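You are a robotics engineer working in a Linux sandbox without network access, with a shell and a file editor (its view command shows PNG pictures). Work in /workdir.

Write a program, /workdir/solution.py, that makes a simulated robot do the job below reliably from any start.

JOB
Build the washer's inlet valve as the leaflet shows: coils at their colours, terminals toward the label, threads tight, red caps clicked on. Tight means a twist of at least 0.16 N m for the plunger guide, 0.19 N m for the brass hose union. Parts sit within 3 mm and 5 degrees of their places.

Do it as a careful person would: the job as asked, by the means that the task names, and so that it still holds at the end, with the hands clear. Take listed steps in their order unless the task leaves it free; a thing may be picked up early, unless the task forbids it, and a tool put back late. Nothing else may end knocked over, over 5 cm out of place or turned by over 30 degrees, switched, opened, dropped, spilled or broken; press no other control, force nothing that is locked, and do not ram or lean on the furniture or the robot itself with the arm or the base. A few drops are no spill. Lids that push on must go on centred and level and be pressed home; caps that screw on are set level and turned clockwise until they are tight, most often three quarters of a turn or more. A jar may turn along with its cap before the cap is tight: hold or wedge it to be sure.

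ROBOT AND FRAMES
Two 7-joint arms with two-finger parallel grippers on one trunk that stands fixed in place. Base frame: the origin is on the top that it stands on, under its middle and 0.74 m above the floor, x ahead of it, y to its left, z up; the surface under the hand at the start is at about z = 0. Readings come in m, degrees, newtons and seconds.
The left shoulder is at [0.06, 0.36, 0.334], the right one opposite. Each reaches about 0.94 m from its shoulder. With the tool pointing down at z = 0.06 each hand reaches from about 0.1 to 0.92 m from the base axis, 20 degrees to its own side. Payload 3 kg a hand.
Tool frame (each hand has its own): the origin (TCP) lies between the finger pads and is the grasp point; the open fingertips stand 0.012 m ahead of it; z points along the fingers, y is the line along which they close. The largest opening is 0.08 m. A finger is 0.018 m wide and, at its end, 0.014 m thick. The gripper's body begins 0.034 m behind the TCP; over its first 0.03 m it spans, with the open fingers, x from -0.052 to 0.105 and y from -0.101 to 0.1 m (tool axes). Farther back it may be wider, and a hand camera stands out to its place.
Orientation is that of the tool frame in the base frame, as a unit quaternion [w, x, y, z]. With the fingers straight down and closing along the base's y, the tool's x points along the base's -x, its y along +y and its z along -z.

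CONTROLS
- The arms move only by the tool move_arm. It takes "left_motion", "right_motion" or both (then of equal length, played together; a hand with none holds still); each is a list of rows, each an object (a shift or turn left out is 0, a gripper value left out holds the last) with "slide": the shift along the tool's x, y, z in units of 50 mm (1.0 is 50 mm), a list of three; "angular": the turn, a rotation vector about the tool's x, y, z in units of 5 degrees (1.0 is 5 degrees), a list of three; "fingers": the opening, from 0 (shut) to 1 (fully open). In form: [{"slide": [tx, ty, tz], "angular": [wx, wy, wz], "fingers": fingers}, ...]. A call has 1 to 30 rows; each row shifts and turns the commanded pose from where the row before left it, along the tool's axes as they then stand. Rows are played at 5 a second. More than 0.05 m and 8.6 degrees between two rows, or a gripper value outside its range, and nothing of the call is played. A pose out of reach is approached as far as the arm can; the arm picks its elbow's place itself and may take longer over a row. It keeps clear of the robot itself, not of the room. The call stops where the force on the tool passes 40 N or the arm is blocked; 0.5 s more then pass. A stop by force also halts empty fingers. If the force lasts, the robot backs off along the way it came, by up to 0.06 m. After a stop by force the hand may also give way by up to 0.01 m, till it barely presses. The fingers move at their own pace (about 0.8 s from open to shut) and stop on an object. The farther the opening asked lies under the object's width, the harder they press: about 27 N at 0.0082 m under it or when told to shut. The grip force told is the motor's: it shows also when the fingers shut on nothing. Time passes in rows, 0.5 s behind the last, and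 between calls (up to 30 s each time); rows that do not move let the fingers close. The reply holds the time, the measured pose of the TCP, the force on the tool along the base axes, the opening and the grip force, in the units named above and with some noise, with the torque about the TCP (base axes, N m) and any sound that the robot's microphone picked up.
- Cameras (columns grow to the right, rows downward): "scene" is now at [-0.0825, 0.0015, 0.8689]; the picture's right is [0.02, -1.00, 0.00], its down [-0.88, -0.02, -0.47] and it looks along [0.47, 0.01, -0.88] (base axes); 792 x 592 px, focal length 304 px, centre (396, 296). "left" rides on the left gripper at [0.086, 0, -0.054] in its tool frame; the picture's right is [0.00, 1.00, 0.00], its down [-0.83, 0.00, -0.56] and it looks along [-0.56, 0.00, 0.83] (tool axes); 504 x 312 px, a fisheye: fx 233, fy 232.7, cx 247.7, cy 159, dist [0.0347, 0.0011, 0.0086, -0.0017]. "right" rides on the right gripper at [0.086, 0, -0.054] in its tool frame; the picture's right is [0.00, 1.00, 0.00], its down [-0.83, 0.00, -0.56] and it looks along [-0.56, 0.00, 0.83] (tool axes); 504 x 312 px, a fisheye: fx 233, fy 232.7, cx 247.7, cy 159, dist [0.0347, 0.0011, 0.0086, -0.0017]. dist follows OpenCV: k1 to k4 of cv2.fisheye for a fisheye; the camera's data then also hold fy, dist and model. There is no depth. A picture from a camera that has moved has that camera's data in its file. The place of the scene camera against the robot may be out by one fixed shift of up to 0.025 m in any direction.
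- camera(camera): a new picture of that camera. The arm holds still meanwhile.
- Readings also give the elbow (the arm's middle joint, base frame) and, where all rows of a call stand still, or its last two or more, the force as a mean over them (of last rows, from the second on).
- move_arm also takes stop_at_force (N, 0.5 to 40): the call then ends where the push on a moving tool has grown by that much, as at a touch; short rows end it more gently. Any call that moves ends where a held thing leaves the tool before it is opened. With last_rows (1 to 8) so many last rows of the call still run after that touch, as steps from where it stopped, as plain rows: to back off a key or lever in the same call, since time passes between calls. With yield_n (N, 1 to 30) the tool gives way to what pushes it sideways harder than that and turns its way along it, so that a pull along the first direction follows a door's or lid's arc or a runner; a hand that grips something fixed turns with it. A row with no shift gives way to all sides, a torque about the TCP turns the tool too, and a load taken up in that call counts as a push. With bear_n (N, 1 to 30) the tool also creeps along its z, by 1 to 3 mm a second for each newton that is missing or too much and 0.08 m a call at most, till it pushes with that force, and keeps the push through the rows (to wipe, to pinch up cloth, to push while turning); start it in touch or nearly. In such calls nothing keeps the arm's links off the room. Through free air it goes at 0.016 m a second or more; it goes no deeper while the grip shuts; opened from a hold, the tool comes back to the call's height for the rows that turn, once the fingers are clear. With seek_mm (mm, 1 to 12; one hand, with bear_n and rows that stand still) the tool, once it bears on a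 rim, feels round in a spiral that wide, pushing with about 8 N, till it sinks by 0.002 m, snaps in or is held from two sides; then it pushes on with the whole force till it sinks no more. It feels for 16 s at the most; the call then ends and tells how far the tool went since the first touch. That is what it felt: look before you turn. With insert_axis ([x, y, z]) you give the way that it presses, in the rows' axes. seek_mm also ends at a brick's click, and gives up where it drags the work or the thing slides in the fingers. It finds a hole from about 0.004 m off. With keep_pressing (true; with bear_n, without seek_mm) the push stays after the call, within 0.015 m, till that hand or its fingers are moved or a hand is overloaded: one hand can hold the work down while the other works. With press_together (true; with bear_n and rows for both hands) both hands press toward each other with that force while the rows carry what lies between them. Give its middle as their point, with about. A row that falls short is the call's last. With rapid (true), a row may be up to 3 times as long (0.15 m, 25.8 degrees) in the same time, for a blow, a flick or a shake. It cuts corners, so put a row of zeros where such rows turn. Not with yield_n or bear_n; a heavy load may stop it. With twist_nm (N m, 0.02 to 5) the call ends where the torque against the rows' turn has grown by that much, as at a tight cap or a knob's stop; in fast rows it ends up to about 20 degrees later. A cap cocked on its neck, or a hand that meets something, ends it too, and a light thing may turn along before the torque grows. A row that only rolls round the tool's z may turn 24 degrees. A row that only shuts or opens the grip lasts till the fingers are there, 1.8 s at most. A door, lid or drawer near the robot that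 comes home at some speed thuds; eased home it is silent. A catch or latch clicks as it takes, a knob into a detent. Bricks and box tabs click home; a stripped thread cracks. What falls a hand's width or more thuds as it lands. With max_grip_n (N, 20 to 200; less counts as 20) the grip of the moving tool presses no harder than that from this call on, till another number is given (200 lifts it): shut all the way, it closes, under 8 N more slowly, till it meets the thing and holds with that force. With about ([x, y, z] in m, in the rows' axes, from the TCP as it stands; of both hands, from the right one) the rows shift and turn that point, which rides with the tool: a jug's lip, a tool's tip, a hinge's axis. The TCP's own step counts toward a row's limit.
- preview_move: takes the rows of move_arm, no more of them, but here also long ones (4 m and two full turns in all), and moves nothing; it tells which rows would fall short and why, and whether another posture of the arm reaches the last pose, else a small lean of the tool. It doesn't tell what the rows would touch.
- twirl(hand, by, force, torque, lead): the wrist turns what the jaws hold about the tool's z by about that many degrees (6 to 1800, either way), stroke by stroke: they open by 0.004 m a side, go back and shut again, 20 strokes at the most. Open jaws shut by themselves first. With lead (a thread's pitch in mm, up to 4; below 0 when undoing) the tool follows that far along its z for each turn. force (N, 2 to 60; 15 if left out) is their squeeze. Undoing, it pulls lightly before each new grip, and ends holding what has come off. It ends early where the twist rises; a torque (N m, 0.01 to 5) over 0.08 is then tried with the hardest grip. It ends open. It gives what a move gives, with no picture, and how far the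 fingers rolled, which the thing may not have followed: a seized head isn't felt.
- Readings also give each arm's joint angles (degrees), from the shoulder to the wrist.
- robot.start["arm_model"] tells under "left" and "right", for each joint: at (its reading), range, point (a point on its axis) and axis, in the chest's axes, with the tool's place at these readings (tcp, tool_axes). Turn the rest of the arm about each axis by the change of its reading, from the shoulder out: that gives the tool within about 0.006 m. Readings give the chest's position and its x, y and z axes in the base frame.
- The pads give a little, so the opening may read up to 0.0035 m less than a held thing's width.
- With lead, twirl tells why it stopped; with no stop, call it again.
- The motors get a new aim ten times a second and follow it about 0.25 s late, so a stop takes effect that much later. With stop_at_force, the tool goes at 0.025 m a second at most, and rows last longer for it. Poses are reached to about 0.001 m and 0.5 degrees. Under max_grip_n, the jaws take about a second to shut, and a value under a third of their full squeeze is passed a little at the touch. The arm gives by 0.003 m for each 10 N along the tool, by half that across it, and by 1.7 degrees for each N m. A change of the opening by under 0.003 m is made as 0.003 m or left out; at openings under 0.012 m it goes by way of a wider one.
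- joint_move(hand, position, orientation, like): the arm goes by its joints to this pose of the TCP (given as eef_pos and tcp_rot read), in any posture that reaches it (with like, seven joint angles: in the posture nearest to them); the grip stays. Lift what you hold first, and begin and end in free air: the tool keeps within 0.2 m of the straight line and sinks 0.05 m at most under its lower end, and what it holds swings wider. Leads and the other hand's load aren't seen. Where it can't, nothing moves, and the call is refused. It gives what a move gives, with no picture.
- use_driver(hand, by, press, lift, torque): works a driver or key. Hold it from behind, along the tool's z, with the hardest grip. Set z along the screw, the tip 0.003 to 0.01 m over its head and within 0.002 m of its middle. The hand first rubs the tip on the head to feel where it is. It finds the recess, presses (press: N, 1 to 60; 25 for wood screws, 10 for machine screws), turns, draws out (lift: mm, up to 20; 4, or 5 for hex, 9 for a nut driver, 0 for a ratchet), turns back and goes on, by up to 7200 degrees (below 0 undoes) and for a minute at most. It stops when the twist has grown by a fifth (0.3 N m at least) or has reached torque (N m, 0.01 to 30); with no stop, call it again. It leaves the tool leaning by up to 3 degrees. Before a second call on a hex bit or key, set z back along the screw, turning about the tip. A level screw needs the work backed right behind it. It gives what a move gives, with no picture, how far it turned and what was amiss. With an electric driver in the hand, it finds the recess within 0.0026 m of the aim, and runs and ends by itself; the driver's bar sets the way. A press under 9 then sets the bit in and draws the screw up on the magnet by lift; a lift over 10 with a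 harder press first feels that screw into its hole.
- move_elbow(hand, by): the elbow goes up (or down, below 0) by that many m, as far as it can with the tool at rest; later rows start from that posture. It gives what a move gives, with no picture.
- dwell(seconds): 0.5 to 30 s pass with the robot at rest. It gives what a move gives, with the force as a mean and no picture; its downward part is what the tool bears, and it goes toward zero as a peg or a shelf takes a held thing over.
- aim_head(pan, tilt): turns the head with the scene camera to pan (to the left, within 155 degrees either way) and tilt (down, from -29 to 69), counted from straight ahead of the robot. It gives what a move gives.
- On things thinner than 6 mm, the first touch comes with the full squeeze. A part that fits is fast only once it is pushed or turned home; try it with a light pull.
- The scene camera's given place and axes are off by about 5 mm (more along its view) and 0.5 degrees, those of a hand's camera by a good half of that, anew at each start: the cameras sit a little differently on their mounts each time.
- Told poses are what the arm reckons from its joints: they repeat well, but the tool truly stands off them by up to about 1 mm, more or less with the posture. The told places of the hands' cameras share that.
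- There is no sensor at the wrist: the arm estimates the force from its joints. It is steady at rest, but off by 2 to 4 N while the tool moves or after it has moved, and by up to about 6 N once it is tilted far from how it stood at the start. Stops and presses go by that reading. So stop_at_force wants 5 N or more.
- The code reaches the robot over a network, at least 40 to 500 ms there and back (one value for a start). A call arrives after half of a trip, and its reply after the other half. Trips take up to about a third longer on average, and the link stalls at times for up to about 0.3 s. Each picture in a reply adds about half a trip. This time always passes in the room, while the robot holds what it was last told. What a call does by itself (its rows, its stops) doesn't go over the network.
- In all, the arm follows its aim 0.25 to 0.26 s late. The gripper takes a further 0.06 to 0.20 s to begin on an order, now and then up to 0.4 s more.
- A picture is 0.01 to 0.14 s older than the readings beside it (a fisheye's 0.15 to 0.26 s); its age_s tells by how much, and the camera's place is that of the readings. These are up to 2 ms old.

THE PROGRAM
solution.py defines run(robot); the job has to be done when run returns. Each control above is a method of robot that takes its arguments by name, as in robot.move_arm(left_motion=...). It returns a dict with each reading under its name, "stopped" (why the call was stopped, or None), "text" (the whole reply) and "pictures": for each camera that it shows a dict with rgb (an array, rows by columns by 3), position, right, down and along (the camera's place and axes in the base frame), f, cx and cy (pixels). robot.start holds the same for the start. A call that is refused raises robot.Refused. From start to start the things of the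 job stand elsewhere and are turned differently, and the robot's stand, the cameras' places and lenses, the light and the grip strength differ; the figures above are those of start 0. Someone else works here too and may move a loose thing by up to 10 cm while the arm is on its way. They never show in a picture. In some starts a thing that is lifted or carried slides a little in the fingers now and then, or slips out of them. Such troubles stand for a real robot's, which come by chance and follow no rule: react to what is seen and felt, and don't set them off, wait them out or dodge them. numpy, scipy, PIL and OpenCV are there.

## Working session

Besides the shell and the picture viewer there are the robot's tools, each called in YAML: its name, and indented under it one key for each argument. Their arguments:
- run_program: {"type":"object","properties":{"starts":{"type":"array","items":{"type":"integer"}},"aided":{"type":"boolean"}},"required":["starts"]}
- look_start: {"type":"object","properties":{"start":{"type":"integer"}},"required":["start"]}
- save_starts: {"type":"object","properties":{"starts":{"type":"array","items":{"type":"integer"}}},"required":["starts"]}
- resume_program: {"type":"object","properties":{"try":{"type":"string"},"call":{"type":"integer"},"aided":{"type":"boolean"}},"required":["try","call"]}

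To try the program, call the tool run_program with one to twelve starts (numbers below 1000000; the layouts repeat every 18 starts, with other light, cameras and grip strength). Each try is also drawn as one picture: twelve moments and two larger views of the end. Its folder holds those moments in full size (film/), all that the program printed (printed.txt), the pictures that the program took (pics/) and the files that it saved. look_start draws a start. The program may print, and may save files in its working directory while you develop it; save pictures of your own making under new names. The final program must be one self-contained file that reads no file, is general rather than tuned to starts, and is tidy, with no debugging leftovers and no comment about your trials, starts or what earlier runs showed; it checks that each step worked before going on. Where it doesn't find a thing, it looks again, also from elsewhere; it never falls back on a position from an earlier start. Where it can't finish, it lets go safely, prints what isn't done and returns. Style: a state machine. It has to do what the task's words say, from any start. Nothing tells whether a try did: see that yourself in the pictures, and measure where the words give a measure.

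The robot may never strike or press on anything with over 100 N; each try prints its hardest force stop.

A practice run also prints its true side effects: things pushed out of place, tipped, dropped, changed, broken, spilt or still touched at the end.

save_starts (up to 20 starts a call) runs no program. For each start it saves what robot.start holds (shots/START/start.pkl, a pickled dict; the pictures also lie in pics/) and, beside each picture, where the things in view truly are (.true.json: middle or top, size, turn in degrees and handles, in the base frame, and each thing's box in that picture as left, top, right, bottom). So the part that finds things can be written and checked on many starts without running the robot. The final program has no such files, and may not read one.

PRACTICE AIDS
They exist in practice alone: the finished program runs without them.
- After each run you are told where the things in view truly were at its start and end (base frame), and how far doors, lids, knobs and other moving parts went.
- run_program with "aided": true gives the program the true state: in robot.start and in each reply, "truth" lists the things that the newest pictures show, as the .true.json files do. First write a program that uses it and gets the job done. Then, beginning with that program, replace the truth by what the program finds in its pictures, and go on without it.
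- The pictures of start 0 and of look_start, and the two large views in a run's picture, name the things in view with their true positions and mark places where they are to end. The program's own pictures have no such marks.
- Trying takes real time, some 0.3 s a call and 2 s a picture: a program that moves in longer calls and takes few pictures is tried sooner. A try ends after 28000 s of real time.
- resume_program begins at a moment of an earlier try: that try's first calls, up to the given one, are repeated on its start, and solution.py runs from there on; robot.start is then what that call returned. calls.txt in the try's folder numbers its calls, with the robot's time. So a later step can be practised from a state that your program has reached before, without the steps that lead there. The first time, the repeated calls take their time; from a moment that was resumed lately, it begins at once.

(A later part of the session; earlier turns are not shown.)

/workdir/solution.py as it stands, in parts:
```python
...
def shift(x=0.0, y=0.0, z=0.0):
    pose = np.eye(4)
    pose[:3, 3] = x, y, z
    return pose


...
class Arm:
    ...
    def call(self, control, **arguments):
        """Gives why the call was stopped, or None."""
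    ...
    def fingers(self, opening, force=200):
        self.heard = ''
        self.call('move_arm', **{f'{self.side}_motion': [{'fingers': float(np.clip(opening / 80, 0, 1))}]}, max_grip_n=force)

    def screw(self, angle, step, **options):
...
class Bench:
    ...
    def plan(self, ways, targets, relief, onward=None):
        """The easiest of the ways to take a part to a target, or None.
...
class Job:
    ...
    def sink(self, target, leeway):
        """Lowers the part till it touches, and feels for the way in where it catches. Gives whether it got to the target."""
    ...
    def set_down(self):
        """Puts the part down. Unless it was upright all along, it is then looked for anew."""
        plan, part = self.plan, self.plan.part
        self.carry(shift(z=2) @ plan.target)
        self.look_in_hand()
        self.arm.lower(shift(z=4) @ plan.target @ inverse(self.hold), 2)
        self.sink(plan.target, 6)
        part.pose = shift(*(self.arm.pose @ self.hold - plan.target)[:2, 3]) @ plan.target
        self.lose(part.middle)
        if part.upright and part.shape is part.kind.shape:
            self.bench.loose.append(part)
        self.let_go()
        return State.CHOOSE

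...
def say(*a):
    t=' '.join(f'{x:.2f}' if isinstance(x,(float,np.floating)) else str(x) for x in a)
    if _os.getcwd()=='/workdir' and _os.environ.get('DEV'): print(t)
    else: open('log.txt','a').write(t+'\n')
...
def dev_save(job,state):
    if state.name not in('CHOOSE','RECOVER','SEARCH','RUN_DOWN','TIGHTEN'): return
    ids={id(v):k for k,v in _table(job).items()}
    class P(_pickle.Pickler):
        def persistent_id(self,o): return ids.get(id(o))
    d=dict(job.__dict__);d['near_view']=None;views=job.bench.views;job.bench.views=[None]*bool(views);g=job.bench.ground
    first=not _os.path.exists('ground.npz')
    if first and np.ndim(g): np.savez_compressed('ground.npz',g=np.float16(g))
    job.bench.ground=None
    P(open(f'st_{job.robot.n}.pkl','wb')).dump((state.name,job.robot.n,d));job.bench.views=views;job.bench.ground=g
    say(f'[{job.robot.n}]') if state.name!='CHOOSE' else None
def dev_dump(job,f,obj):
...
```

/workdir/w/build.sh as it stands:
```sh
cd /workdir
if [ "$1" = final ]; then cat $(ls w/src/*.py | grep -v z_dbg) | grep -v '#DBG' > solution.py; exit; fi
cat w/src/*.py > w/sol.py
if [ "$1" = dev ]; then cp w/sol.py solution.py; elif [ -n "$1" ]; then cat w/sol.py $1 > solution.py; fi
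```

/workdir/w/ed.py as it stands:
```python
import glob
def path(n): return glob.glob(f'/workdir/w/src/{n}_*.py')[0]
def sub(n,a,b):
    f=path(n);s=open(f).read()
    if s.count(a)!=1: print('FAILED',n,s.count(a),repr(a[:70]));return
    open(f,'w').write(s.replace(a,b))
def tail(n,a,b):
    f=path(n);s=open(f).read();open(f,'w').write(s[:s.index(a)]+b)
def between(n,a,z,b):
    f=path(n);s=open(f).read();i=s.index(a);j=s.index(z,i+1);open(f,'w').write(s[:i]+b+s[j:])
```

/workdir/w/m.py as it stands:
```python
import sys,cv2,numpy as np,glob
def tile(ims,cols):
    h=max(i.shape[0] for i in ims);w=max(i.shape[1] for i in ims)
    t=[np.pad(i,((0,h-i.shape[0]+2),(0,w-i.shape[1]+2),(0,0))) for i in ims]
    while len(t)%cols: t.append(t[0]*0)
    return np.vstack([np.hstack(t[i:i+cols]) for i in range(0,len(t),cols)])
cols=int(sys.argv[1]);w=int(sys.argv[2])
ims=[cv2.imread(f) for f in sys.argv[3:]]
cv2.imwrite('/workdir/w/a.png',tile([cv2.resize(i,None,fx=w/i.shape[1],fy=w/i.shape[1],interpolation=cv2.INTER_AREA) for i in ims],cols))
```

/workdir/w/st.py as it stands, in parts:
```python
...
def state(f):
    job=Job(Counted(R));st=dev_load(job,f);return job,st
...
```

```bash
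cd /workdir/w; python3 - <<'E'
from ed import *
sub('f','''        self.call('move_arm', **{f'{self.side}_motion': [{'fingers': float(np.clip(opening / 80, 0, 1))}]}, max_grip_n=force)
''','''        rows = {f'{self.side}_motion': [{'fingers': float(np.clip(opening / 80, 0, 1))}]}
        if self.call('move_arm', **rows, max_grip_n=force):      # a jolt halts the fingers
            self.call('move_arm', **rows, max_grip_n=force)
''')
sub('i','self.sink(plan.target, 6)','self.sink(shift(z=1) @ plan.target, 5)')
sub('z','''    say(f'[{job.robot.n}]') if state.name!='CHOOSE' else None''','''    import resource;say(f'[{job.robot.n}] rss {resource.getrusage(0).ru_maxrss//1000} cpu {_time.process_time():.0f}') if state.name!='CHOOSE' else None''')
E
cd ..; bash w/build.sh dev; python3 -c "import ast;ast.parse(open('solution.py').read())"; grep -n 'straighten' w/src/*.py | cut -c1-120
```

```text
w/src/f_arm.py:198:        say('   straightened', self.reading[f'{self.side}_joint angles'])  #DBG
w/src/h_bench.py:162:    def straighten(self, arm):
w/src/h_bench.py:179:                self.straighten(arm)
w/src/h_bench.py:196:            self.straighten(arm)
w/src/i_job.py:573:                self.bench.straighten(arm)
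```

run_program:
  starts: [69,70,56,64,66,68]

```text
start 69: the program ran to its end; ended at 1767 s after 813 calls; force stops 0; side effects: none; picture: runs/056_start69/film.png
truly, at the start (base frame, m): rubber diaphragm middle [0.227, -0.205, 0.011], turned 80.0 degrees; steel plunger middle [0.235, -0.273, 0.021], turned 80.0 degrees; blue coil middle [0.245, -0.776, 0.017], turned -84.0 degrees; rubber diaphragm middle [0.272, -0.213, 0.011], turned 80.0 degrees; steel plunger middle [0.284, -0.282, 0.021], turned 80.0 degrees; yellow coil middle [0.321, -0.777, 0.017], turned -98.0 degrees; rubber diaphragm middle [0.318, -0.221, 0.011], turned 80.0 degrees; steel plunger middle [0.333, -0.291, 0.021], turned 80.0 degrees; green coil middle [0.169, -0.773, 0.017], turned -88.0 degrees; clamp bar middle [0.471, -0.526, 0.017], turned -92.0 degrees; flow limiter middle [0.37, -0.23, 0.017], turned 80.0 degrees; mesh strainer middle [0.402, -0.303, 0.015], turned 80.0 degrees; plunger guide middle [0.167, -0.707, 0.033], turned 88.0 degrees; plunger guide middle [0.233, -0.709, 0.033], turned 88.0 degrees; plunger guide middle [0.299, -0.712, 0.033], turned 88.0 degrees; push cap middle [0.367, -0.714, 0.012], turned 88.0 degrees
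truly, at the end (base frame, m): blue coil middle [0.358, -0.442, 0.076], turned -91.0 degrees; yellow coil middle [0.359, -0.5, 0.076], turned -91.0 degrees; rubber diaphragm middle [0.365, -0.442, 0.053], turned 27.0 degrees; steel plunger middle [0.365, -0.442, 0.068], turned 79.0 degrees; green coil middle [0.359, -0.557, 0.076], turned -90.0 degrees; clamp bar middle [0.366, -0.5, 0.092], turned -90.0 degrees; flow limiter middle [0.303, -0.5, 0.049], turned 80.0 degrees; mesh strainer middle [0.302, -0.5, 0.066], turned 49.0 degrees; plunger guide middle [0.365, -0.558, 0.071], turned 88.0 degrees; plunger guide middle [0.365, -0.442, 0.071], turned 88.0 degrees; plunger guide middle [0.365, -0.5, 0.071], turned 92.0 degrees; push cap middle [0.365, -0.602, 0.102], turned 86.0 degrees; push cap middle [0.365, -0.398, 0.102], turned 88.0 degrees; brass hose union middle [0.303, -0.5, 0.069], turned 81.0 degrees; grey coil tray middle [0.261, -0.745, 0.006], turned -92.0 degrees; bar rest middle [0.471, -0.526, 0.007], turned -92.0 degrees
INSERT: the part slipped out of the fingers
The inlet valve is built.

start 70: the program ran to its end; ended at 1784 s after 841 calls; force stops 1, the hardest at 40 N; side effects: none; picture: runs/056_start70/film.png
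truly, at the start (base frame, m): rubber diaphragm middle [0.209, -0.247, 0.011], turned 93.0 degrees; steel plunger middle [0.232, -0.312, 0.021], turned 93.0 degrees; blue coil middle [0.205, -0.762, 0.017], turned -99.0 degrees; rubber diaphragm middle [0.255, -0.245, 0.011], turned 93.0 degrees; steel plunger middle [0.282, -0.309, 0.021], turned 93.0 degrees; yellow coil middle [0.278, -0.783, 0.017], turned -113.0 degrees; rubber diaphragm middle [0.301, -0.242, 0.011], turned 93.0 degrees; steel plunger middle [0.332, -0.307, 0.021], turned 93.0 degrees; green coil middle [0.132, -0.739, 0.017], turned -103.0 degrees; clamp bar middle [0.477, -0.506, 0.017], turned -102.0 degrees; flow limiter middle [0.353, -0.24, 0.017], turned 93.0 degrees; mesh strainer middle [0.402, -0.304, 0.015], turned 93.0 degrees; plunger guide middle [0.149, -0.675, 0.033], turned 73.0 degrees; plunger guide middle [0.212, -0.695, 0.033], turned 73.0 degrees; plunger guide middle [0.275, -0.715, 0.033], turned 73.0 degrees; push cap middle [0.339, -0.735, 0.012], turned 73.0 degrees
truly, at the end (base frame, m): blue coil middle [0.359, -0.442, 0.076], turned -91.0 degrees; steel plunger middle [0.365, -0.5, 0.068], turned 93.0 degrees; yellow coil middle [0.359, -0.5, 0.076], turned 90.0 degrees; rubber diaphragm middle [0.365, -0.441, 0.053], turned 77.0 degrees; steel plunger middle [0.365, -0.441, 0.068], turned 33.0 degrees; green coil middle [0.359, -0.558, 0.076], turned -90.0 degrees; clamp bar middle [0.365, -0.501, 0.092], turned -90.0 degrees; flow limiter middle [0.303, -0.499, 0.049], turned 93.0 degrees; mesh strainer middle [0.303, -0.499, 0.066], turned 123.0 degrees; plunger guide middle [0.365, -0.558, 0.071], turned 74.0 degrees; plunger guide middle [0.365,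 -0.442, 0.071], turned 72.0 degrees; plunger guide middle [0.365, -0.5, 0.071], turned 73.0 degrees; push cap middle [0.365, -0.602, 0.102], turned 72.0 degrees; push cap middle [0.365, -0.398, 0.102], turned 72.0 degrees; brass hose union middle [0.303, -0.5, 0.069], turned 84.0 degrees; grey coil tray middle [0.229, -0.737, 0.006], turned -107.0 degrees
GRASP: the diaphragm is not in the fingers
INSERT: the part slipped out of the fingers
The inlet valve is built.

start 56: the program ran to its end; ended at 1694 s after 797 calls; force stops 0; side effects: none; picture: runs/056_start56/film.png
truly, at the start (base frame, m): rubber diaphragm middle [0.163, 0.24, 0.011], turned 88.0 degrees; steel plunger middle [0.181, 0.174, 0.021], turned 88.0 degrees; blue coil middle [0.358, -0.317, 0.017], turned -69.0 degrees; rubber diaphragm middle [0.209, 0.239, 0.011], turned 88.0 degrees; steel plunger middle [0.231, 0.172, 0.021], turned 88.0 degrees; yellow coil middle [0.432, -0.298, 0.017], turned -83.0 degrees; rubber diaphragm middle [0.255, 0.237, 0.011], turned 88.0 degrees; steel plunger middle [0.281, 0.171, 0.021], turned 88.0 degrees; green coil middle [0.284, -0.333, 0.017], turned -73.0 degrees; clamp bar middle [0.462, 0.004, 0.017], turned -92.0 degrees; flow limiter middle [0.308, 0.236, 0.017], turned 88.0 degrees; mesh strainer middle [0.351, 0.168, 0.015], turned 88.0 degrees; plunger guide middle [0.266, -0.27, 0.033], turned 103.0 degrees; plunger guide middle [0.33, -0.255, 0.033], turned 103.0 degrees; plunger guide middle [0.394, -0.241, 0.033], turned 103.0 degrees; push cap middle [0.461, -0.225, 0.012], turned 103.0 degrees
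truly, at the end (base frame, m): blue coil middle [0.358, 0.009, 0.076], turned -90.0 degrees; yellow coil middle [0.358, -0.05, 0.076], turned -90.0 degrees; green coil middle [0.359, -0.108, 0.076], turned -90.0 degrees; clamp bar middle [0.364, -0.049, 0.092], turned -90.0 degrees; flow limiter middle [0.303, -0.05, 0.049], turned 74.0 degrees; mesh strainer middle [0.303, -0.05, 0.066], turned 44.0 degrees; plunger guide middle [0.365, -0.108, 0.071], turned 103.0 degrees; plunger guide middle [0.365, -0.05, 0.071], turned 103.0 degrees; plunger guide middle [0.365, 0.008, 0.071], turned 103.0 degrees; push cap middle [0.365, 0.052, 0.102], turned 102.0 degrees; push cap middle [0.365, -0.152, 0.102], turned 103.0 degrees; brass hose union middle [0.303, -0.05, 0.069], turned 74.0 degrees; thumb nut middle [0.323, 0.562, 0.088], turned -90.0 degrees; pump housing middle [0.311, 0.51, 0.091], turned -90.0 degrees; thumb nut middle [0.323, 0.458, 0.088], turned -90.0 degrees; red scrap tray middle [0.333, 0.68, 0.015], turned -90.0 degrees
The inlet valve is built.

start 64: the program ran to its end; ended at 2001 s after 733 calls; force stops 0; side effects: none; picture: runs/056_start64/film.png
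truly, at the start (base frame, m): rubber diaphragm middle [0.28, 0.349, 0.011], turned 91.0 degrees; steel plunger middle [0.301, 0.284, 0.021], turned 91.0 degrees; blue coil middle [0.276, -0.196, 0.017], turned -94.0 degrees; rubber diaphragm middle [0.326, 0.35, 0.011], turned 91.0 degrees; steel plunger middle [0.351, 0.284, 0.021], turned 91.0 degrees; yellow coil middle [0.35, -0.21, 0.017], turned -108.0 degrees; rubber diaphragm middle [0.372, 0.351, 0.011], turned 91.0 degrees; steel plunger middle [0.401, 0.285, 0.021], turned 91.0 degrees; green coil middle [0.201, -0.179, 0.017], turned -98.0 degrees; clamp bar middle [0.471, 0.073, 0.017], turned -99.0 degrees; flow limiter middle [0.425, 0.351, 0.017], turned 91.0 degrees; mesh strainer middle [0.471, 0.286, 0.015], turned 91.0 degrees; plunger guide middle [0.212, -0.115, 0.033], turned 78.0 degrees; plunger guide middle [0.276, -0.128, 0.033], turned 78.0 degrees; plunger guide middle [0.341, -0.142, 0.033], turned 78.0 degrees; push cap middle [0.407, -0.156, 0.012], turned 78.0 degrees
truly, at the end (base frame, m): blue coil middle [0.359, 0.159, 0.076], turned -93.0 degrees; yellow coil middle [0.359, 0.1, 0.076], turned -90.0 degrees; green coil middle [0.358, 0.042, 0.076], turned -90.0 degrees; clamp bar middle [0.331, 0.091, 0.033], turned -89.0 degrees; flow limiter middle [0.425, 0.351, 0.017], turned 91.0 degrees; mesh strainer middle [0.471, 0.286, 0.015], turned 91.0 degrees; plunger guide middle [0.365, 0.042, 0.071], turned 80.0 degrees; plunger guide middle [0.365, 0.1, 0.071], turned 77.0 degrees; plunger guide middle [0.365, 0.158, 0.071], turned 91.0 degrees; push cap middle [0.407, -0.156, 0.012], turned 78.0 degrees; push cap middle [0.403, -0.216, 0.012], turned 78.0 degrees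; brass hose union middle [0.477, 0.352, 0.032], turned 91.0 degrees; thumb nut middle [0.323, 0.608, 0.088], turned -90.0 degrees; pump housing middle [0.311, 0.66, 0.091], turned -90.0 degrees; new impeller middle [0.313, 0.52, 0.012], turned -70.0 degrees; drain pump leaflet middle [0.612, 0.66, 0.133], turned -90.0 degrees
SET_DOWN: the part slipped out of the fingers
INSERT: the part slipped out of the fingers
CHOOSE: no arm reaches the next part
CHOOSE: no arm reaches the next part
CHOOSE: no arm reaches the next part
CHOOSE: no arm reaches the next part
CHOOSE: no arm reaches the next part
Not done: clamp bar, red cap, red cap, flow limiter, strainer, hose union

start 66: the program ran to its end; ended at 1931 s after 842 calls; force stops 0; side effects: none; picture: runs/056_start66/film.png
truly, at the start (base frame, m): rubber diaphragm middle [0.19, 0.255, 0.011], turned 106.0 degrees; steel plunger middle [0.227, 0.197, 0.021], turned 106.0 degrees; blue coil middle [0.346, -0.283, 0.017], turned -80.0 degrees; rubber diaphragm middle [0.235, 0.268, 0.011], turned 106.0 degrees; steel plunger middle [0.275, 0.211, 0.021], turned 106.0 degrees; yellow coil middle [0.422, -0.279, 0.017], turned -94.0 degrees; rubber diaphragm middle [0.279, 0.28, 0.011], turned 106.0 degrees; steel plunger middle [0.323, 0.224, 0.021], turned 106.0 degrees; green coil middle [0.27, -0.286, 0.017], turned -84.0 degrees; clamp bar middle [0.475, -0.019, 0.017], turned -90.0 degrees; flow limiter middle [0.33, 0.294, 0.017], turned 106.0 degrees; mesh strainer middle [0.391, 0.243, 0.015], turned 106.0 degrees; plunger guide middle [0.264, -0.22, 0.033], turned 92.0 degrees; plunger guide middle [0.33, -0.218, 0.033], turned 92.0 degrees; plunger guide middle [0.396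, -0.216, 0.033], turned 92.0 degrees; push cap middle [0.464, -0.213, 0.012], turned 92.0 degrees
truly, at the end (base frame, m): blue coil middle [0.358, 0.058, 0.076], turned -90.0 degrees; yellow coil middle [0.358, 0.0, 0.076], turned -91.0 degrees; green coil middle [0.359, -0.058, 0.076], turned -89.0 degrees; clamp bar middle [0.365, 0.001, 0.092], turned -90.0 degrees; flow limiter middle [0.303, 0.0, 0.049], turned 90.0 degrees; mesh strainer middle [0.303, 0.0, 0.066], turned 45.0 degrees; plunger guide middle [0.365, -0.058, 0.071], turned 62.0 degrees; plunger guide middle [0.365, 0.0, 0.071], turned 99.0 degrees; plunger guide middle [0.365, 0.058, 0.071], turned 92.0 degrees; push cap middle [0.365, -0.102, 0.102], turned 92.0 degrees; push cap middle [0.365, 0.102, 0.102], turned 92.0 degrees; brass hose union middle [0.303, 0.0, 0.069], turned 78.0 degrees; thumb nut middle [0.323, 0.612, 0.088], turned -90.0 degrees; pump housing middle [0.311, 0.56, 0.091], turned -90.0 degrees; thumb nut middle [0.323, 0.508, 0.088], turned -90.0 degrees; red scrap tray middle [0.333, 0.73, 0.015], turned -90.0 degrees
GRASP: the fingers met something on their way down
LOCATE: the red cap is no longer where it was
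The inlet valve is built.

start 68: the program ran to its end; ended at 1872 s after 871 calls; force stops 0; side effects: none; picture: runs/056_start68/film.png
truly, at the start (base frame, m): rubber diaphragm middle [0.166, 0.255, 0.011], turned 99.0 degrees; blue coil middle [0.296, -0.298, 0.017], turned -73.0 degrees; rubber diaphragm middle [0.211, 0.263, 0.011], turned 99.0 degrees; yellow coil middle [0.371, -0.284, 0.017], turned -87.0 degrees; rubber diaphragm middle [0.257, 0.27, 0.011], turned 99.0 degrees; steel plunger middle [0.295, 0.21, 0.021], turned 99.0 degrees; green coil middle [0.221, -0.31, 0.017], turned -77.0 degrees; clamp bar middle [0.461, 0.007, 0.017], turned -92.0 degrees; flow limiter middle [0.309, 0.279, 0.017], turned 99.0 degrees; mesh strainer middle [0.364, 0.221, 0.015], turned 99.0 degrees; plunger guide middle [0.207, -0.246, 0.033], turned 99.0 degrees; plunger guide middle [0.272, -0.235, 0.033], turned 99.0 degrees; plunger guide middle [0.337, -0.224, 0.033], turned 99.0 degrees; push cap middle [0.404, -0.213, 0.012], turned 99.0 degrees; push cap middle [0.422, -0.271, 0.012], turned 99.0 degrees; brass hose union middle [0.36, 0.287, 0.032], turned 99.0 degrees
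truly, at the end (base frame, m): blue coil middle [0.358, 0.059, 0.076], turned -90.0 degrees; yellow coil middle [0.358, 0.0, 0.076], turned -90.0 degrees; green coil middle [0.359, -0.057, 0.076], turned -90.0 degrees; clamp bar middle [0.365, 0.001, 0.092], turned -90.0 degrees; flow limiter middle [0.303, 0.001, 0.049], turned 83.0 degrees; mesh strainer middle [0.303, 0.0, 0.066], turned 54.0 degrees; plunger guide middle [0.365, -0.058, 0.071], turned 111.0 degrees; plunger guide middle [0.365, 0.0, 0.071], turned 103.0 degrees; plunger guide middle [0.365, 0.058, 0.071], turned 117.0 degrees; push cap middle [0.365, -0.102, 0.102], turned 99.0 degrees; push cap middle [0.365, 0.102, 0.102], turned 98.0 degrees; brass hose union middle [0.303, 0.0, 0.069], turned 92.0 degrees; pump housing middle [0.311, 0.56, 0.091], turned -90.0 degrees; thumb nut middle [0.323, 0.508, 0.088], turned -90.0 degrees; drain pump leaflet middle [0.611, 0.56, 0.133], turned -90.0 degrees; new impeller middle [0.313, 0.42, 0.012], turned -70.0 degrees
GRASP: the part slipped out of the fingers
LOCATE: the right hand did not get where it was sent
The inlet valve is built.
```

```bash
cd /workdir; grep -n 'coil' runs/056_start70/log.txt | cut -c1-200; sed -n '/^== .*yellow coil/,/^== .*clamp/p' runs/056_start70/log.txt | cut -c1-200 | head -40; ls runs/056_start70 | grep dbg | tr '\n' ' ' | cut -c1-2500
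```

```text
13:   blue coil 0.58@212,-762 0.12@223,-764
14:   yellow coil 0.73@284,-786 0.11@418,-229
15:   green coil 0.34@139,-740 0.10@128,-737
149:== [504] yellow coil t1148 right cost 8 at [ 284.3 -785.6    4. ] lean 0>0 yaw 67>90 tilt -0>-0 aside 0 to [ 365.1 -499.3   63. ] q3 -130.30
158:search yellow coil [ 351.8 -548.6  150.7] 0.31@[ 289. -597.   25.]/0 0.18@[ 293. -605.   25.]/1 0.14@[ 285. -609.   25.]/0 0.05@[ 326. -493.   54.]/91 0.02@[ 274. -575.   36.]/91
160:== [538] green coil t1236 right cost 9 at [ 139.  -740.4    4. ] lean 0>0 yaw 86>90 tilt -0>-0 aside 0 to [ 365.1 -557.3   63. ] q3 -84.80
169:== [561] blue coil t1275 right cost 32 at [ 211.9 -762.     4. ] lean 0>0 yaw 84>90 tilt -0>-0 aside 0 to [ 365.2 -441.3   63. ] q3 -95.00
180:== [585] yellow coil t1315 right cost 42 at [ 286.9 -602.6   12.4] lean 0>0 yaw -17>90 tilt -0>-0 aside 0 to [ 365.1 -499.3   63. ] q3 -101.00
== [504] yellow coil t1148 right cost 8 at [ 284.3 -785.6    4. ] lean 0>0 yaw 67>90 tilt -0>-0 aside 0 to [ 365.1 -499.3   63. ] q3 -130.30
   locate [(0.77, array([-0.4,  1.1,  0. ,  0. ,  0. , -0.1]))] []
   grasp 0.51 refit [ 0.1 -0.4  0.8  0.   0.  -0.1] off [ 0.2 -0.9  0.  -0.4  0.2 -0.1]
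   width 35.10 36 29.30
   in hand 0.86 0.49 [ 0.1  0.1 -0.3  0.  -0.1  0. ] 35.10 30.10
   STOP move_arm ['right_motion'] stopped in row 13 (right hand): the held thing left the tool; the commanded pose is now the measured one [-0.9, -3.1, -0.7]
!! INSERT: the part slipped out of the fingers
[518] rss 441 cpu 142
[518] rss 441 cpu 142
search yellow coil [ 351.8 -548.6  150.7] 0.31@[ 289. -597.   25.]/0 0.18@[ 293. -605.   25.]/1 0.14@[ 285. -609.   25.]/0 0.05@[ 326. -493.   54.]/91 0.02@[ 274. -575.   36.]/91
   confirm 0.43@[ 288.7 -596.3   25.4]/0 0.43@[ 288.7 -596.3   25.4]/0 0.08@[ 288.5 -593.1   36.3]/90 0.24@[ 287.5 -598.2   27.6]/10 0.24@[ 287.5 -598.2   27.6]/10
== [538] green coil t1236 right cost 9 at [ 139.  -740.4    4. ] lean 0>0 yaw 86>90 tilt -0>-0 aside 0 to [ 365.1 -557.3   63. ] q3 -84.80
   locate [(0.73, array([-0.3,  1.5,  0. ,  0. ,  0. , -8.5]))] []
   grasp 0.44 refit [ 0.3 -0.4  0.7  0.   0.  -0.4] off [ 0.1 -1.   0.   0.1  0.2 -0.5]
   width 35.10 36 29.50
   in hand 0.76 0.49 [ 0.1 -0.1  0.1  0.  -0.7 -0.1] 35.10 29.20
   in hand 0.76 0.40 [-0.1 -0.1 -0.1  0.   0.4 -0. ] 35.10 29.90
   valve [ 0.5 -0.1 -0.1  0.   0.   0. ]
   touch 0.54 [0.2 0.4] [-1.2, -3.0, 1.7] True 
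   check 0.67 0.44 [ 0.4 -0.1  0.8  0.   0.  -0.2]
== [561] blue coil t1275 right cost 32 at [ 211.9 -762.     4. ] lean 0>0 yaw 84>90 tilt -0>-0 aside 0 to [ 365.2 -441.3   63. ] q3 -95.00
   locate [(0.74, array([-0.2,  0.1,  0. ,  0. ,  0. , -3.4]))] []
   grasp 0.42 refit [ 0.  -0.   0.1  0.   0.  -0.2] off [-0.4  0.2 -0.3 -0.   0.2 -0.1]
   width 35.10 36 28.30
   in hand 0.77 0.47 [-0.3 -0.1  0.1  0.  -1.4 -0. ] 35.10 28.40
   in hand 0.70 0.43 [-0.2 -0.3  0.2 -0.  -0.   0. ] 35.10 28.50
   valve [ 0.2 -0.3  0.1  0.   0.  -0.1]
   touch 33.12 [-0.   0.4] [-0.1, -2.4, 0.1] True 
   in hand 0.74 0.39 [ 0.1 -0.   0.  -0.  -0.1  0.1] 35.10 28.40
   seek 0.44 [-0.1  1. ] stopped in row 10 (right hand): it sank and bears again, or is held from two sides; the commanded pose is now the measured one 
   check 0.72 0.40 [ 0.8  0.3  0.4  0.   0.  -0.4]
== [585] yellow coil t1315 right cost 42 at [ 286.9 -602.6   12.4] lean 0>0 yaw -17>90 tilt -0>-0 aside 0 to [ 365.1 -499.3   63. ] q3 -101.00
   locate [(0.83, array([-0. ,  0.2,  0. ,  0. ,  0. , -0. ]))] []
   grasp 0.43 refit [ 0.  -0.2  0.5  0.   0.  -0.3] off [-0.3  0.   0.1 -0.4  0.1  0.2]
   width 35.10 36 29.00
   in hand 0.82 0.58 [ 0.3  0.5 -0.1 -0.   0.7 -0. ] 35.10 28.90
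   in hand 0.78 0.45 [ 0.3 -0.5 -0.2  0.  -0.5  0.1] 35.10 28.70
   valve [ 0.2 -0.5 -0.1  0.   0.  -0.1]
   touch 0.82 [0.1 0.5] [-1.0, -2.1, 2.2] True 
   check 0.70 0.43 [ 0.5  0.1  1.   0.   0.  -0.1]
dbg_001_grasp.jpg dbg_002_hand.jpg dbg_003_hand.jpg dbg_004_grasp.jpg dbg_005_hand.jpg dbg_006_hand.jpg dbg_007_hover.jpg dbg_008_check.jpg dbg_009_grasp.jpg dbg_010_hand.jpg dbg_011_confirm.jpg dbg_012_confirm.jpg dbg_013_confirm.jpg dbg_014_grasp.jpg dbg_015_hand.jpg dbg_016_hand.jpg dbg_017_hover.jpg dbg_018_check.jpg dbg_019_grasp.jpg dbg_020_hand.jpg dbg_021_hand.jpg dbg_022_hover.jpg dbg_023_check.jpg dbg_024_grasp.jpg dbg_025_hand.jpg dbg_026_hand.jpg dbg_027_hover.jpg dbg_028_check.jpg dbg_029_grasp.jpg dbg_030_hand.jpg dbg_031_hand.jpg dbg_032_hover.jpg dbg_033_check.jpg dbg_034_grasp.jpg dbg_035_hand.jpg dbg_036_hand.jpg dbg_037_hover.jpg dbg_038_check.jpg dbg_039_grasp.jpg dbg_040_hand.jpg dbg_041_hand.jpg dbg_042_hover.jpg dbg_043_hand.jpg dbg_044_check.jpg dbg_045_check.jpg dbg_046_check.jpg dbg_047_grasp.jpg dbg_048_hand.jpg dbg_049_hand.jpg dbg_050_hover.jpg dbg_051_check.jpg dbg_052_check.jpg dbg_053_grasp.jpg dbg_054_hand.jpg dbg_055_hand.jpg dbg_056_hover.jpg dbg_057_check.jpg dbg_058_check.jpg dbg_059_grasp.jpg dbg_060_hand.jpg dbg_061_confirm.jpg dbg_062_confirm.jpg dbg_063_confirm.jpg dbg_064_grasp.jpg dbg_065_hand.jpg dbg_066_hand.jpg dbg_067_hover.jpg dbg_068_check.jpg dbg_069_grasp.jpg dbg_070_hand.jpg dbg_071_hand.jpg dbg_072_hover.jpg dbg_073_hand.jpg dbg_074_check.jpg dbg_075_grasp.jpg dbg_076_hand.jpg dbg_077_hand.jpg dbg_078_hover.jpg dbg_079_check.jpg dbg_080_grasp.jpg dbg_081_hand.jpg dbg_082_hand.jpg dbg_083_hover.jpg dbg_084_check.jpg dbg_085_grasp.jpg dbg_086_hand.jpg dbg_087_hand.jpg dbg_088_hover.jpg dbg_089_check.jpg dbg_090_grasp.jpg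 dbg_091_hand.jpg dbg_092_hand.jpg dbg_093_hover.jpg dbg_094_check.jpg dbg_095_grasp.jpg dbg_096_hand.jpg dbg_097_hand.jpg dbg_098_hover.jpg dbg_099_check.jpg dbg_100_check.jpg dbg_101_grasp.jpg dbg_102_hand.jpg dbg_103_hand.jpg dbg_104_hover.jpg dbg_105_check.jpg dbg_106_grasp.jpg dbg_107_hand.jpg dbg_108_hand.jpg dbg_109_hover.jpg dbg_110_hand.jpg dbg_111_check.jpg dbg_112_check.jpg 
```

```bash
cd /workdir; grep '^==\|^!!\|rss' runs/056_start64/log.txt | cut -c1-200 | tail -32; grep -h 'search\|confirm' runs/056_start64/log.txt | cut -c1-250 | tail -8; for s in 69 70 56 66 68; do grep rss runs/056_start$s/log.txt | tail -1; done; grep -h -B3 -A2 'STOP.*40 N' runs/056_start70/log.txt | cut -c1-200;  grep -B4 -A6 '^!! LOCATE: the right' runs/056_start68/log.txt | cut -c1-220; grep -B4 -A3 '^!! GRASP: the fingers met' runs/056_start66/log.txt | cut -c1-220
```

```text
[245] rss 435 cpu 64
[291] rss 435 cpu 65
== [308] plunger guide t707 right cost 18 at [ 273.9 -128.3    4. ] lean 0>0 yaw 75>75 tilt 8>8 aside 0 to [363.5  99.9  49. ] q3 124.60
[333] rss 435 cpu 68
[379] rss 435 cpu 68
== [396] plunger guide t971 right cost 34 at [ 209.8 -114.6    4. ] lean 0>0 yaw 45>45 tilt 12>12 aside 0 to [363.3  41.9  49. ] q3 121.90
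[419] rss 435 cpu 71
[465] rss 435 cpu 71
== [482] yellow coil t1228 right cost 9 at [ 355.1 -212.1    4. ] lean 0>0 yaw 72>90 tilt -0>-0 aside 0 to [363.5  99.9  63. ] q3 118.70
== [505] blue coil t214 left cost 35 at [ 280.7 -196.5    4. ] lean 0>0 yaw -94>-90 tilt -0>-0 aside 0 to [363.8 157.9  63. ] q3 17.90
== [532] green coil t1333 left cost 132 at [ 206.1 -180.6    4. ] lean 0>0 yaw -7>-30 tilt 22>22 aside 0 to [ 287.8 -162.8    4. ] q3 106.70
!! SET_DOWN: the part slipped out of the fingers
[546] rss 466 cpu 86
[548] rss 466 cpu 86
== [568] green coil t1441 left cost 7 at [ 270.4 -171.2    3.9] lean 0>0 yaw -105>-90 tilt -0>-0 aside 0 to [363.3  41.9  63. ] q3 140.40
== [591] clamp bar t1487 left cost 2 at [207.5  60.3   0. ] lean 0>0 yaw -105>-90 tilt -0>-0 aside 0 to [363.5  99.9  89. ] q3 104.10
!! INSERT: the part slipped out of the fingers
[605] rss 512 cpu 122
[607] rss 512 cpu 122
!! CHOOSE: no arm reaches the next part
[628] rss 514 cpu 269
[630] rss 514 cpu 269
!! CHOOSE: no arm reaches the next part
[649] rss 520 cpu 424
[651] rss 520 cpu 424
!! CHOOSE: no arm reaches the next part
[670] rss 534 cpu 589
[672] rss 534 cpu 589
!! CHOOSE: no arm reaches the next part
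[691] rss 534 cpu 750
[691] rss 534 cpu 750
!! CHOOSE: no arm reaches the next part
search clamp bar [328.9  90.9  32.3] 0.84@[329.  91.  32.]/1 0.49@[329. 103.  32.]/1 0.23@[329. 117.  20.]/10 0.22@[330.  78.  17.]/2 0.06@[339. 126.  13.]/12
   confirm 0.50@[328.9  97.8  32.2]/2 0.50@[328.9  97.8  32.1]/2 0.31@[328.7 106.4  35.9]/18 0.45@[328.9  97.7  32.2]/2 0.45@[328.9  97.7  32.2]/2
search clamp bar [328.9  97.8  32.1] 0.83@[329.  91.  32.]/1 0.35@[329. 110.  36.]/18 0.33@[328.  86.  23.]/25 0.21@[331. 114.  15.]/5 0.15@[338. 125.  14.]/5
   confirm 0.42@[328.9 106.9  32.4]/2 0.44@[329.  106.4  32.3]/1 0.29@[327.7 107.5  38. ]/27 0.40@[328.3 106.7  33.5]/1 0.40@[328.9 106.4  32.4]/2
search clamp bar [329.  106.4  32.3] 0.85@[329.  91.  32.]/0 0.43@[329. 112.  32.]/1 0.24@[339.  86.  13.]/9 0.18@[339.  75.  14.]/7 0.07@[341. 122.  13.]/7
   confirm 0.39@[328.6 113.8  32.2]/1 0.41@[328.7 109.2  32.2]/1 0.26@[327.5 115.4  37.3]/24 0.40@[328.5 106.5  32.7]/1 0.35@[328.6 113.8  32.3]/2
   confirm 0.53@[338.   82.7  13.5]/10 0.43@[336.4  86.4  14.4]/2 0.06@[340.7  86.   14.1]/25 0.49@[336.8  83.6  14.6]/7 0.53@[335.6  88.6  16.7]/9
   confirm 0.39@[337.6  80.2  17. ]/10 0.42@[337.9  79.6  16.1]/9 0.41@[338.6  80.   16.8]/21 0.35@[336.8  80.2  16.6]/2 0.35@[336.4  80.3  17. ]/1
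[793] rss 434 cpu 153
[821] rss 441 cpu 194
[776] rss 436 cpu 83
[821] rss 437 cpu 96
[851] rss 515 cpu 217
   in hand 0.42 0.23 [ 0.4 -0.2  0.2 -0.  -2.1  0. ] 14.80 28.80
   in hand 0.54 0.29 [-0.4  0.2 -0.   0.  -0.9 -0. ] 14.80 28.10
   valve [ 0.3 -0.2  0.   0.   0.  -0. ]
   STOP move_arm ['right_motion', 'stop_at_force'] stopped in row 13 (right hand): the force on the tool passed its limit at 40 N (the readings are from after the stop); the commanded pose is now the 
   touch -1.91 [-0.   0.5] [-0.5, -2.2, -0.6] True 
   check 0.57 0.31 [ 0.3  0.1 -2.2  0.   0.   0. ]
   seek -0.54 [-1.6  0.7] stopped in row 10 (left hand): it sank and bears again, or is held from two sides; the commanded pose is now the measured one snap
   check 0.69 0.49 [-0.1  0.2 -0.5  0.   0.   0. ]
== [708] flow limiter t1298 right cost 32 at [310.2 279.6   4. ] lean 0>0 yaw 0>-0 tilt -0>-0 aside 0 to [303.1   0.6  36. ] q3 14.10
   go None [ -1.1 -34.8 -19.9  -0.1   0.2   1.8] [-92.4, -38.4, 157.9, 102.3, 20.3, 43.1, 56.7]
!! LOCATE: the right hand did not get where it was sent
[715] rss 515 cpu 212
== [717] flow limiter t1556 right cost 6 at [310.2 279.6   4. ] lean 0>0 yaw 15>-0 tilt -0>-0 aside 0 to [303.1   0.6  36. ] q3 161.70
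   preview 17 right hand would fall short: row 2, 3, 4, 5 (row 2: the arm would meet the other arm; short by 0.006 m and 3.0 degrees; another posture of the arm reaches the last pose)
   straightened [66.3, 18.6, 1.4, 92.3, -0.5, 68.9, 69.6]
   locate [(0.87, array([-0.1,  0.5,  0. ,  0. ,  0. ,  0. ]))] []
   grasp 0.63 refit [-0.8 -0.3  1.1  0.   0.   0. ] off [-0.3  0.2  0.8  0.  -0.2  0.1]
   check 0.90 0.90 [ 0.4  0.4  0.3  0.   0.  -0. ]
== [594] red cap t1384 left cost 3 at [ 463.9 -213.     4. ] lean 0>0 yaw -150>-150 tilt -0>-0 aside 0 to [364.1 102.3  94. ] q3 30.10
   locate [(0.73, array([-0.3,  0.5,  0. ,  0. ,  0. ,  0. ]))] []
   met [ -0.3  -0.1 -10.8  -0.2  -0.1  -0.1] [-0.1, 2.0, 3.3] stopped in row 8 (left hand): the force on the tool changed by as much as was asked; the commanded pose now lies on the row's line, as far along as the tool g
!! GRASP: the fingers met something on their way down
[602] rss 437 cpu 77
== [604] red cap t1400 left cost 8 at [ 463.6 -212.5    4. ] lean 0>0 yaw 0>-0 tilt -0>-0 aside 0 to [364.1 102.3  94. ] q3 30.40
   neighbour red cap 0.01 1.00
```

```bash
cd /workdir; d=runs/056_start70; python3 w/m.py 4 380 $d/dbg_059_grasp.jpg $d/dbg_061_confirm.jpg $d/dbg_062_confirm.jpg $d/dbg_063_confirm.jpg $d/dbg_075_grasp.jpg $d/dbg_077_hand.jpg $d/dbg_079_check.jpg $d/dbg_074_check.jpg; cp w/a.png w/b.png; d=runs/056_start64; f=$(ls $d/dbg_*confirm.jpg | sed -n '4,6p'); python3 w/m.py 3 500 $f $(ls $d/pics/*.png | tail -19 | head -3)
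```

```text
(no output)
```

View /workdir/w/b.png

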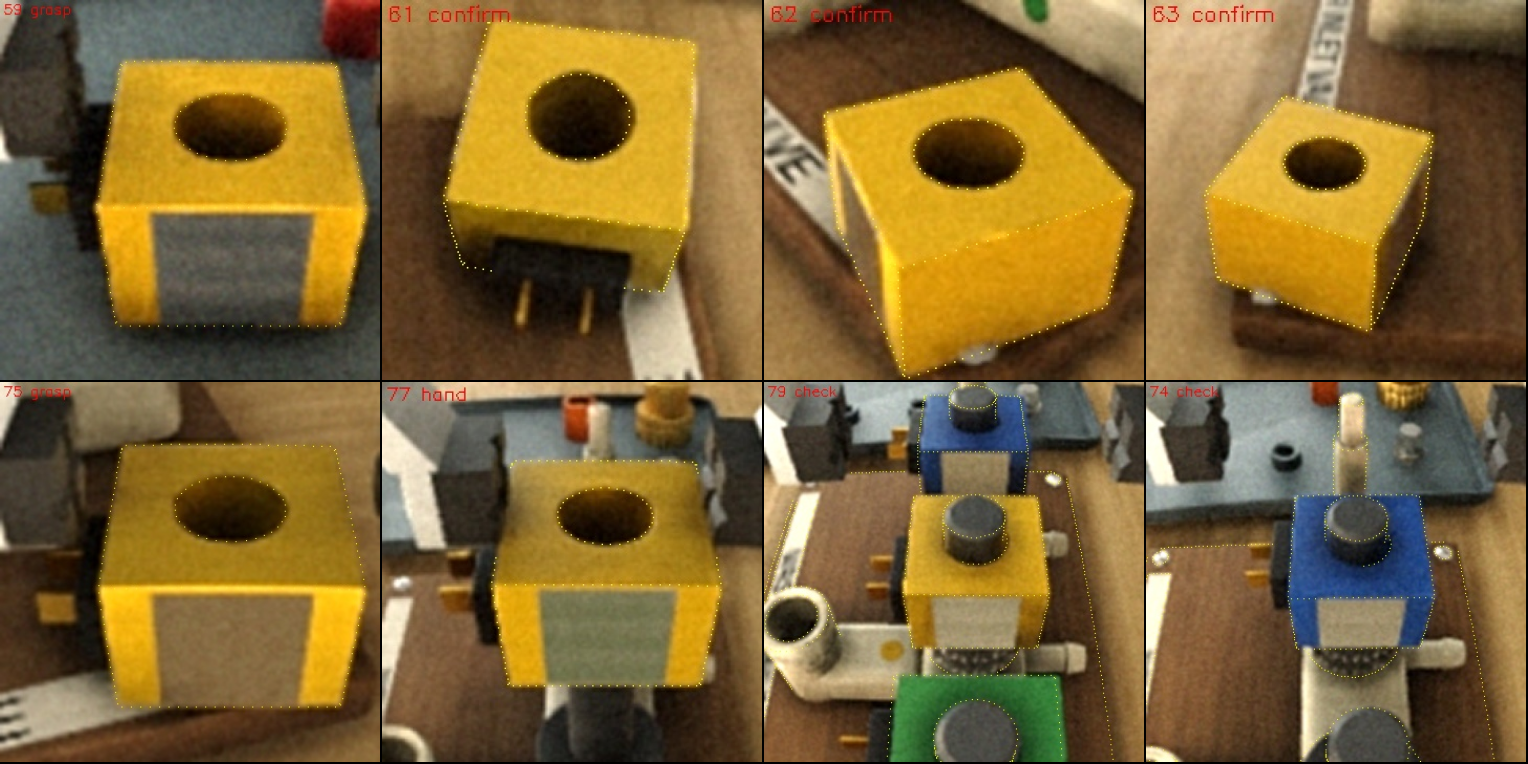

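View /workdir/w/a.png

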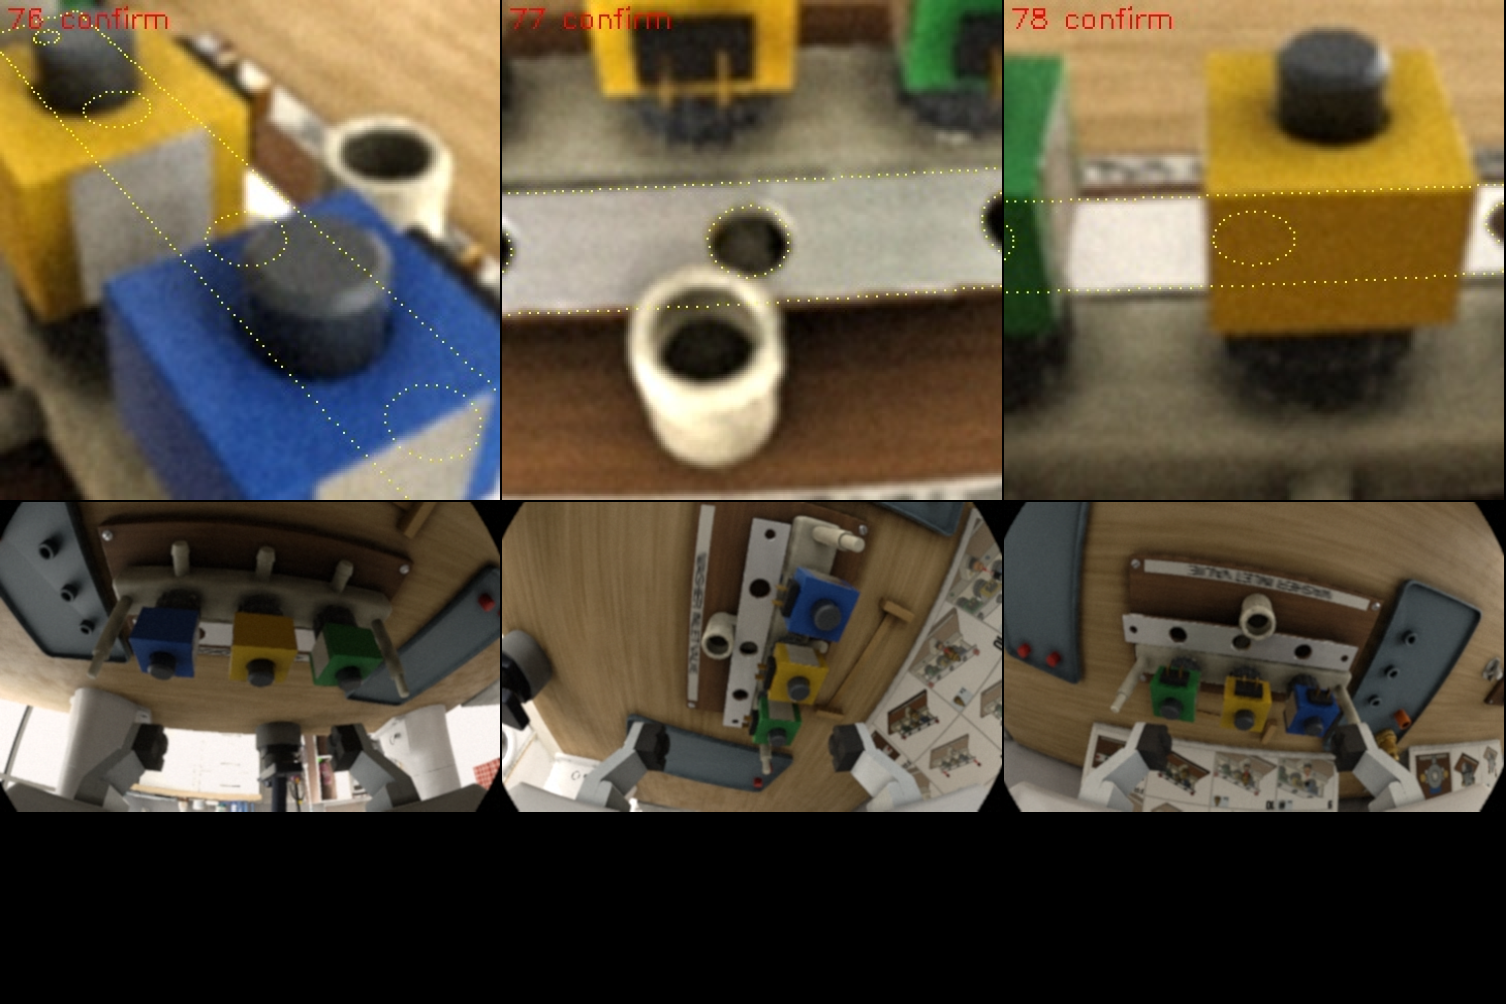

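```bash
cd /workdir; ls w/src; wc -l w/src/*.py; cat w/build.sh; ls runs | tail -12
```

```text
a_head.py
b_shape.py
c_models.py
d_view.py
e_room.py
f_arm.py
g_find.py
h_bench.py
i_job.py
z_dbg.py
    80 w/src/a_head.py
   164 w/src/b_shape.py
   144 w/src/c_models.py
   296 w/src/d_view.py
    86 w/src/e_room.py
   198 w/src/f_arm.py
   133 w/src/g_find.py
   392 w/src/h_bench.py
   579 w/src/i_job.py
    68 w/src/z_dbg.py
  2140 total
cd /workdir
if [ "$1" = final ]; then cat $(ls w/src/*.py | grep -v z_dbg) | grep -v '#DBG' > solution.py; exit; fi
cat w/src/*.py > w/sol.py
if [ "$1" = dev ]; then cp w/sol.py solution.py; elif [ -n "$1" ]; then cat w/sol.py $1 > solution.py; fi
054_start48
054_start49
054_start50
054_start51
054_start52
055_start15
056_start56
056_start64
056_start66
056_start68
056_start69
056_start70
```

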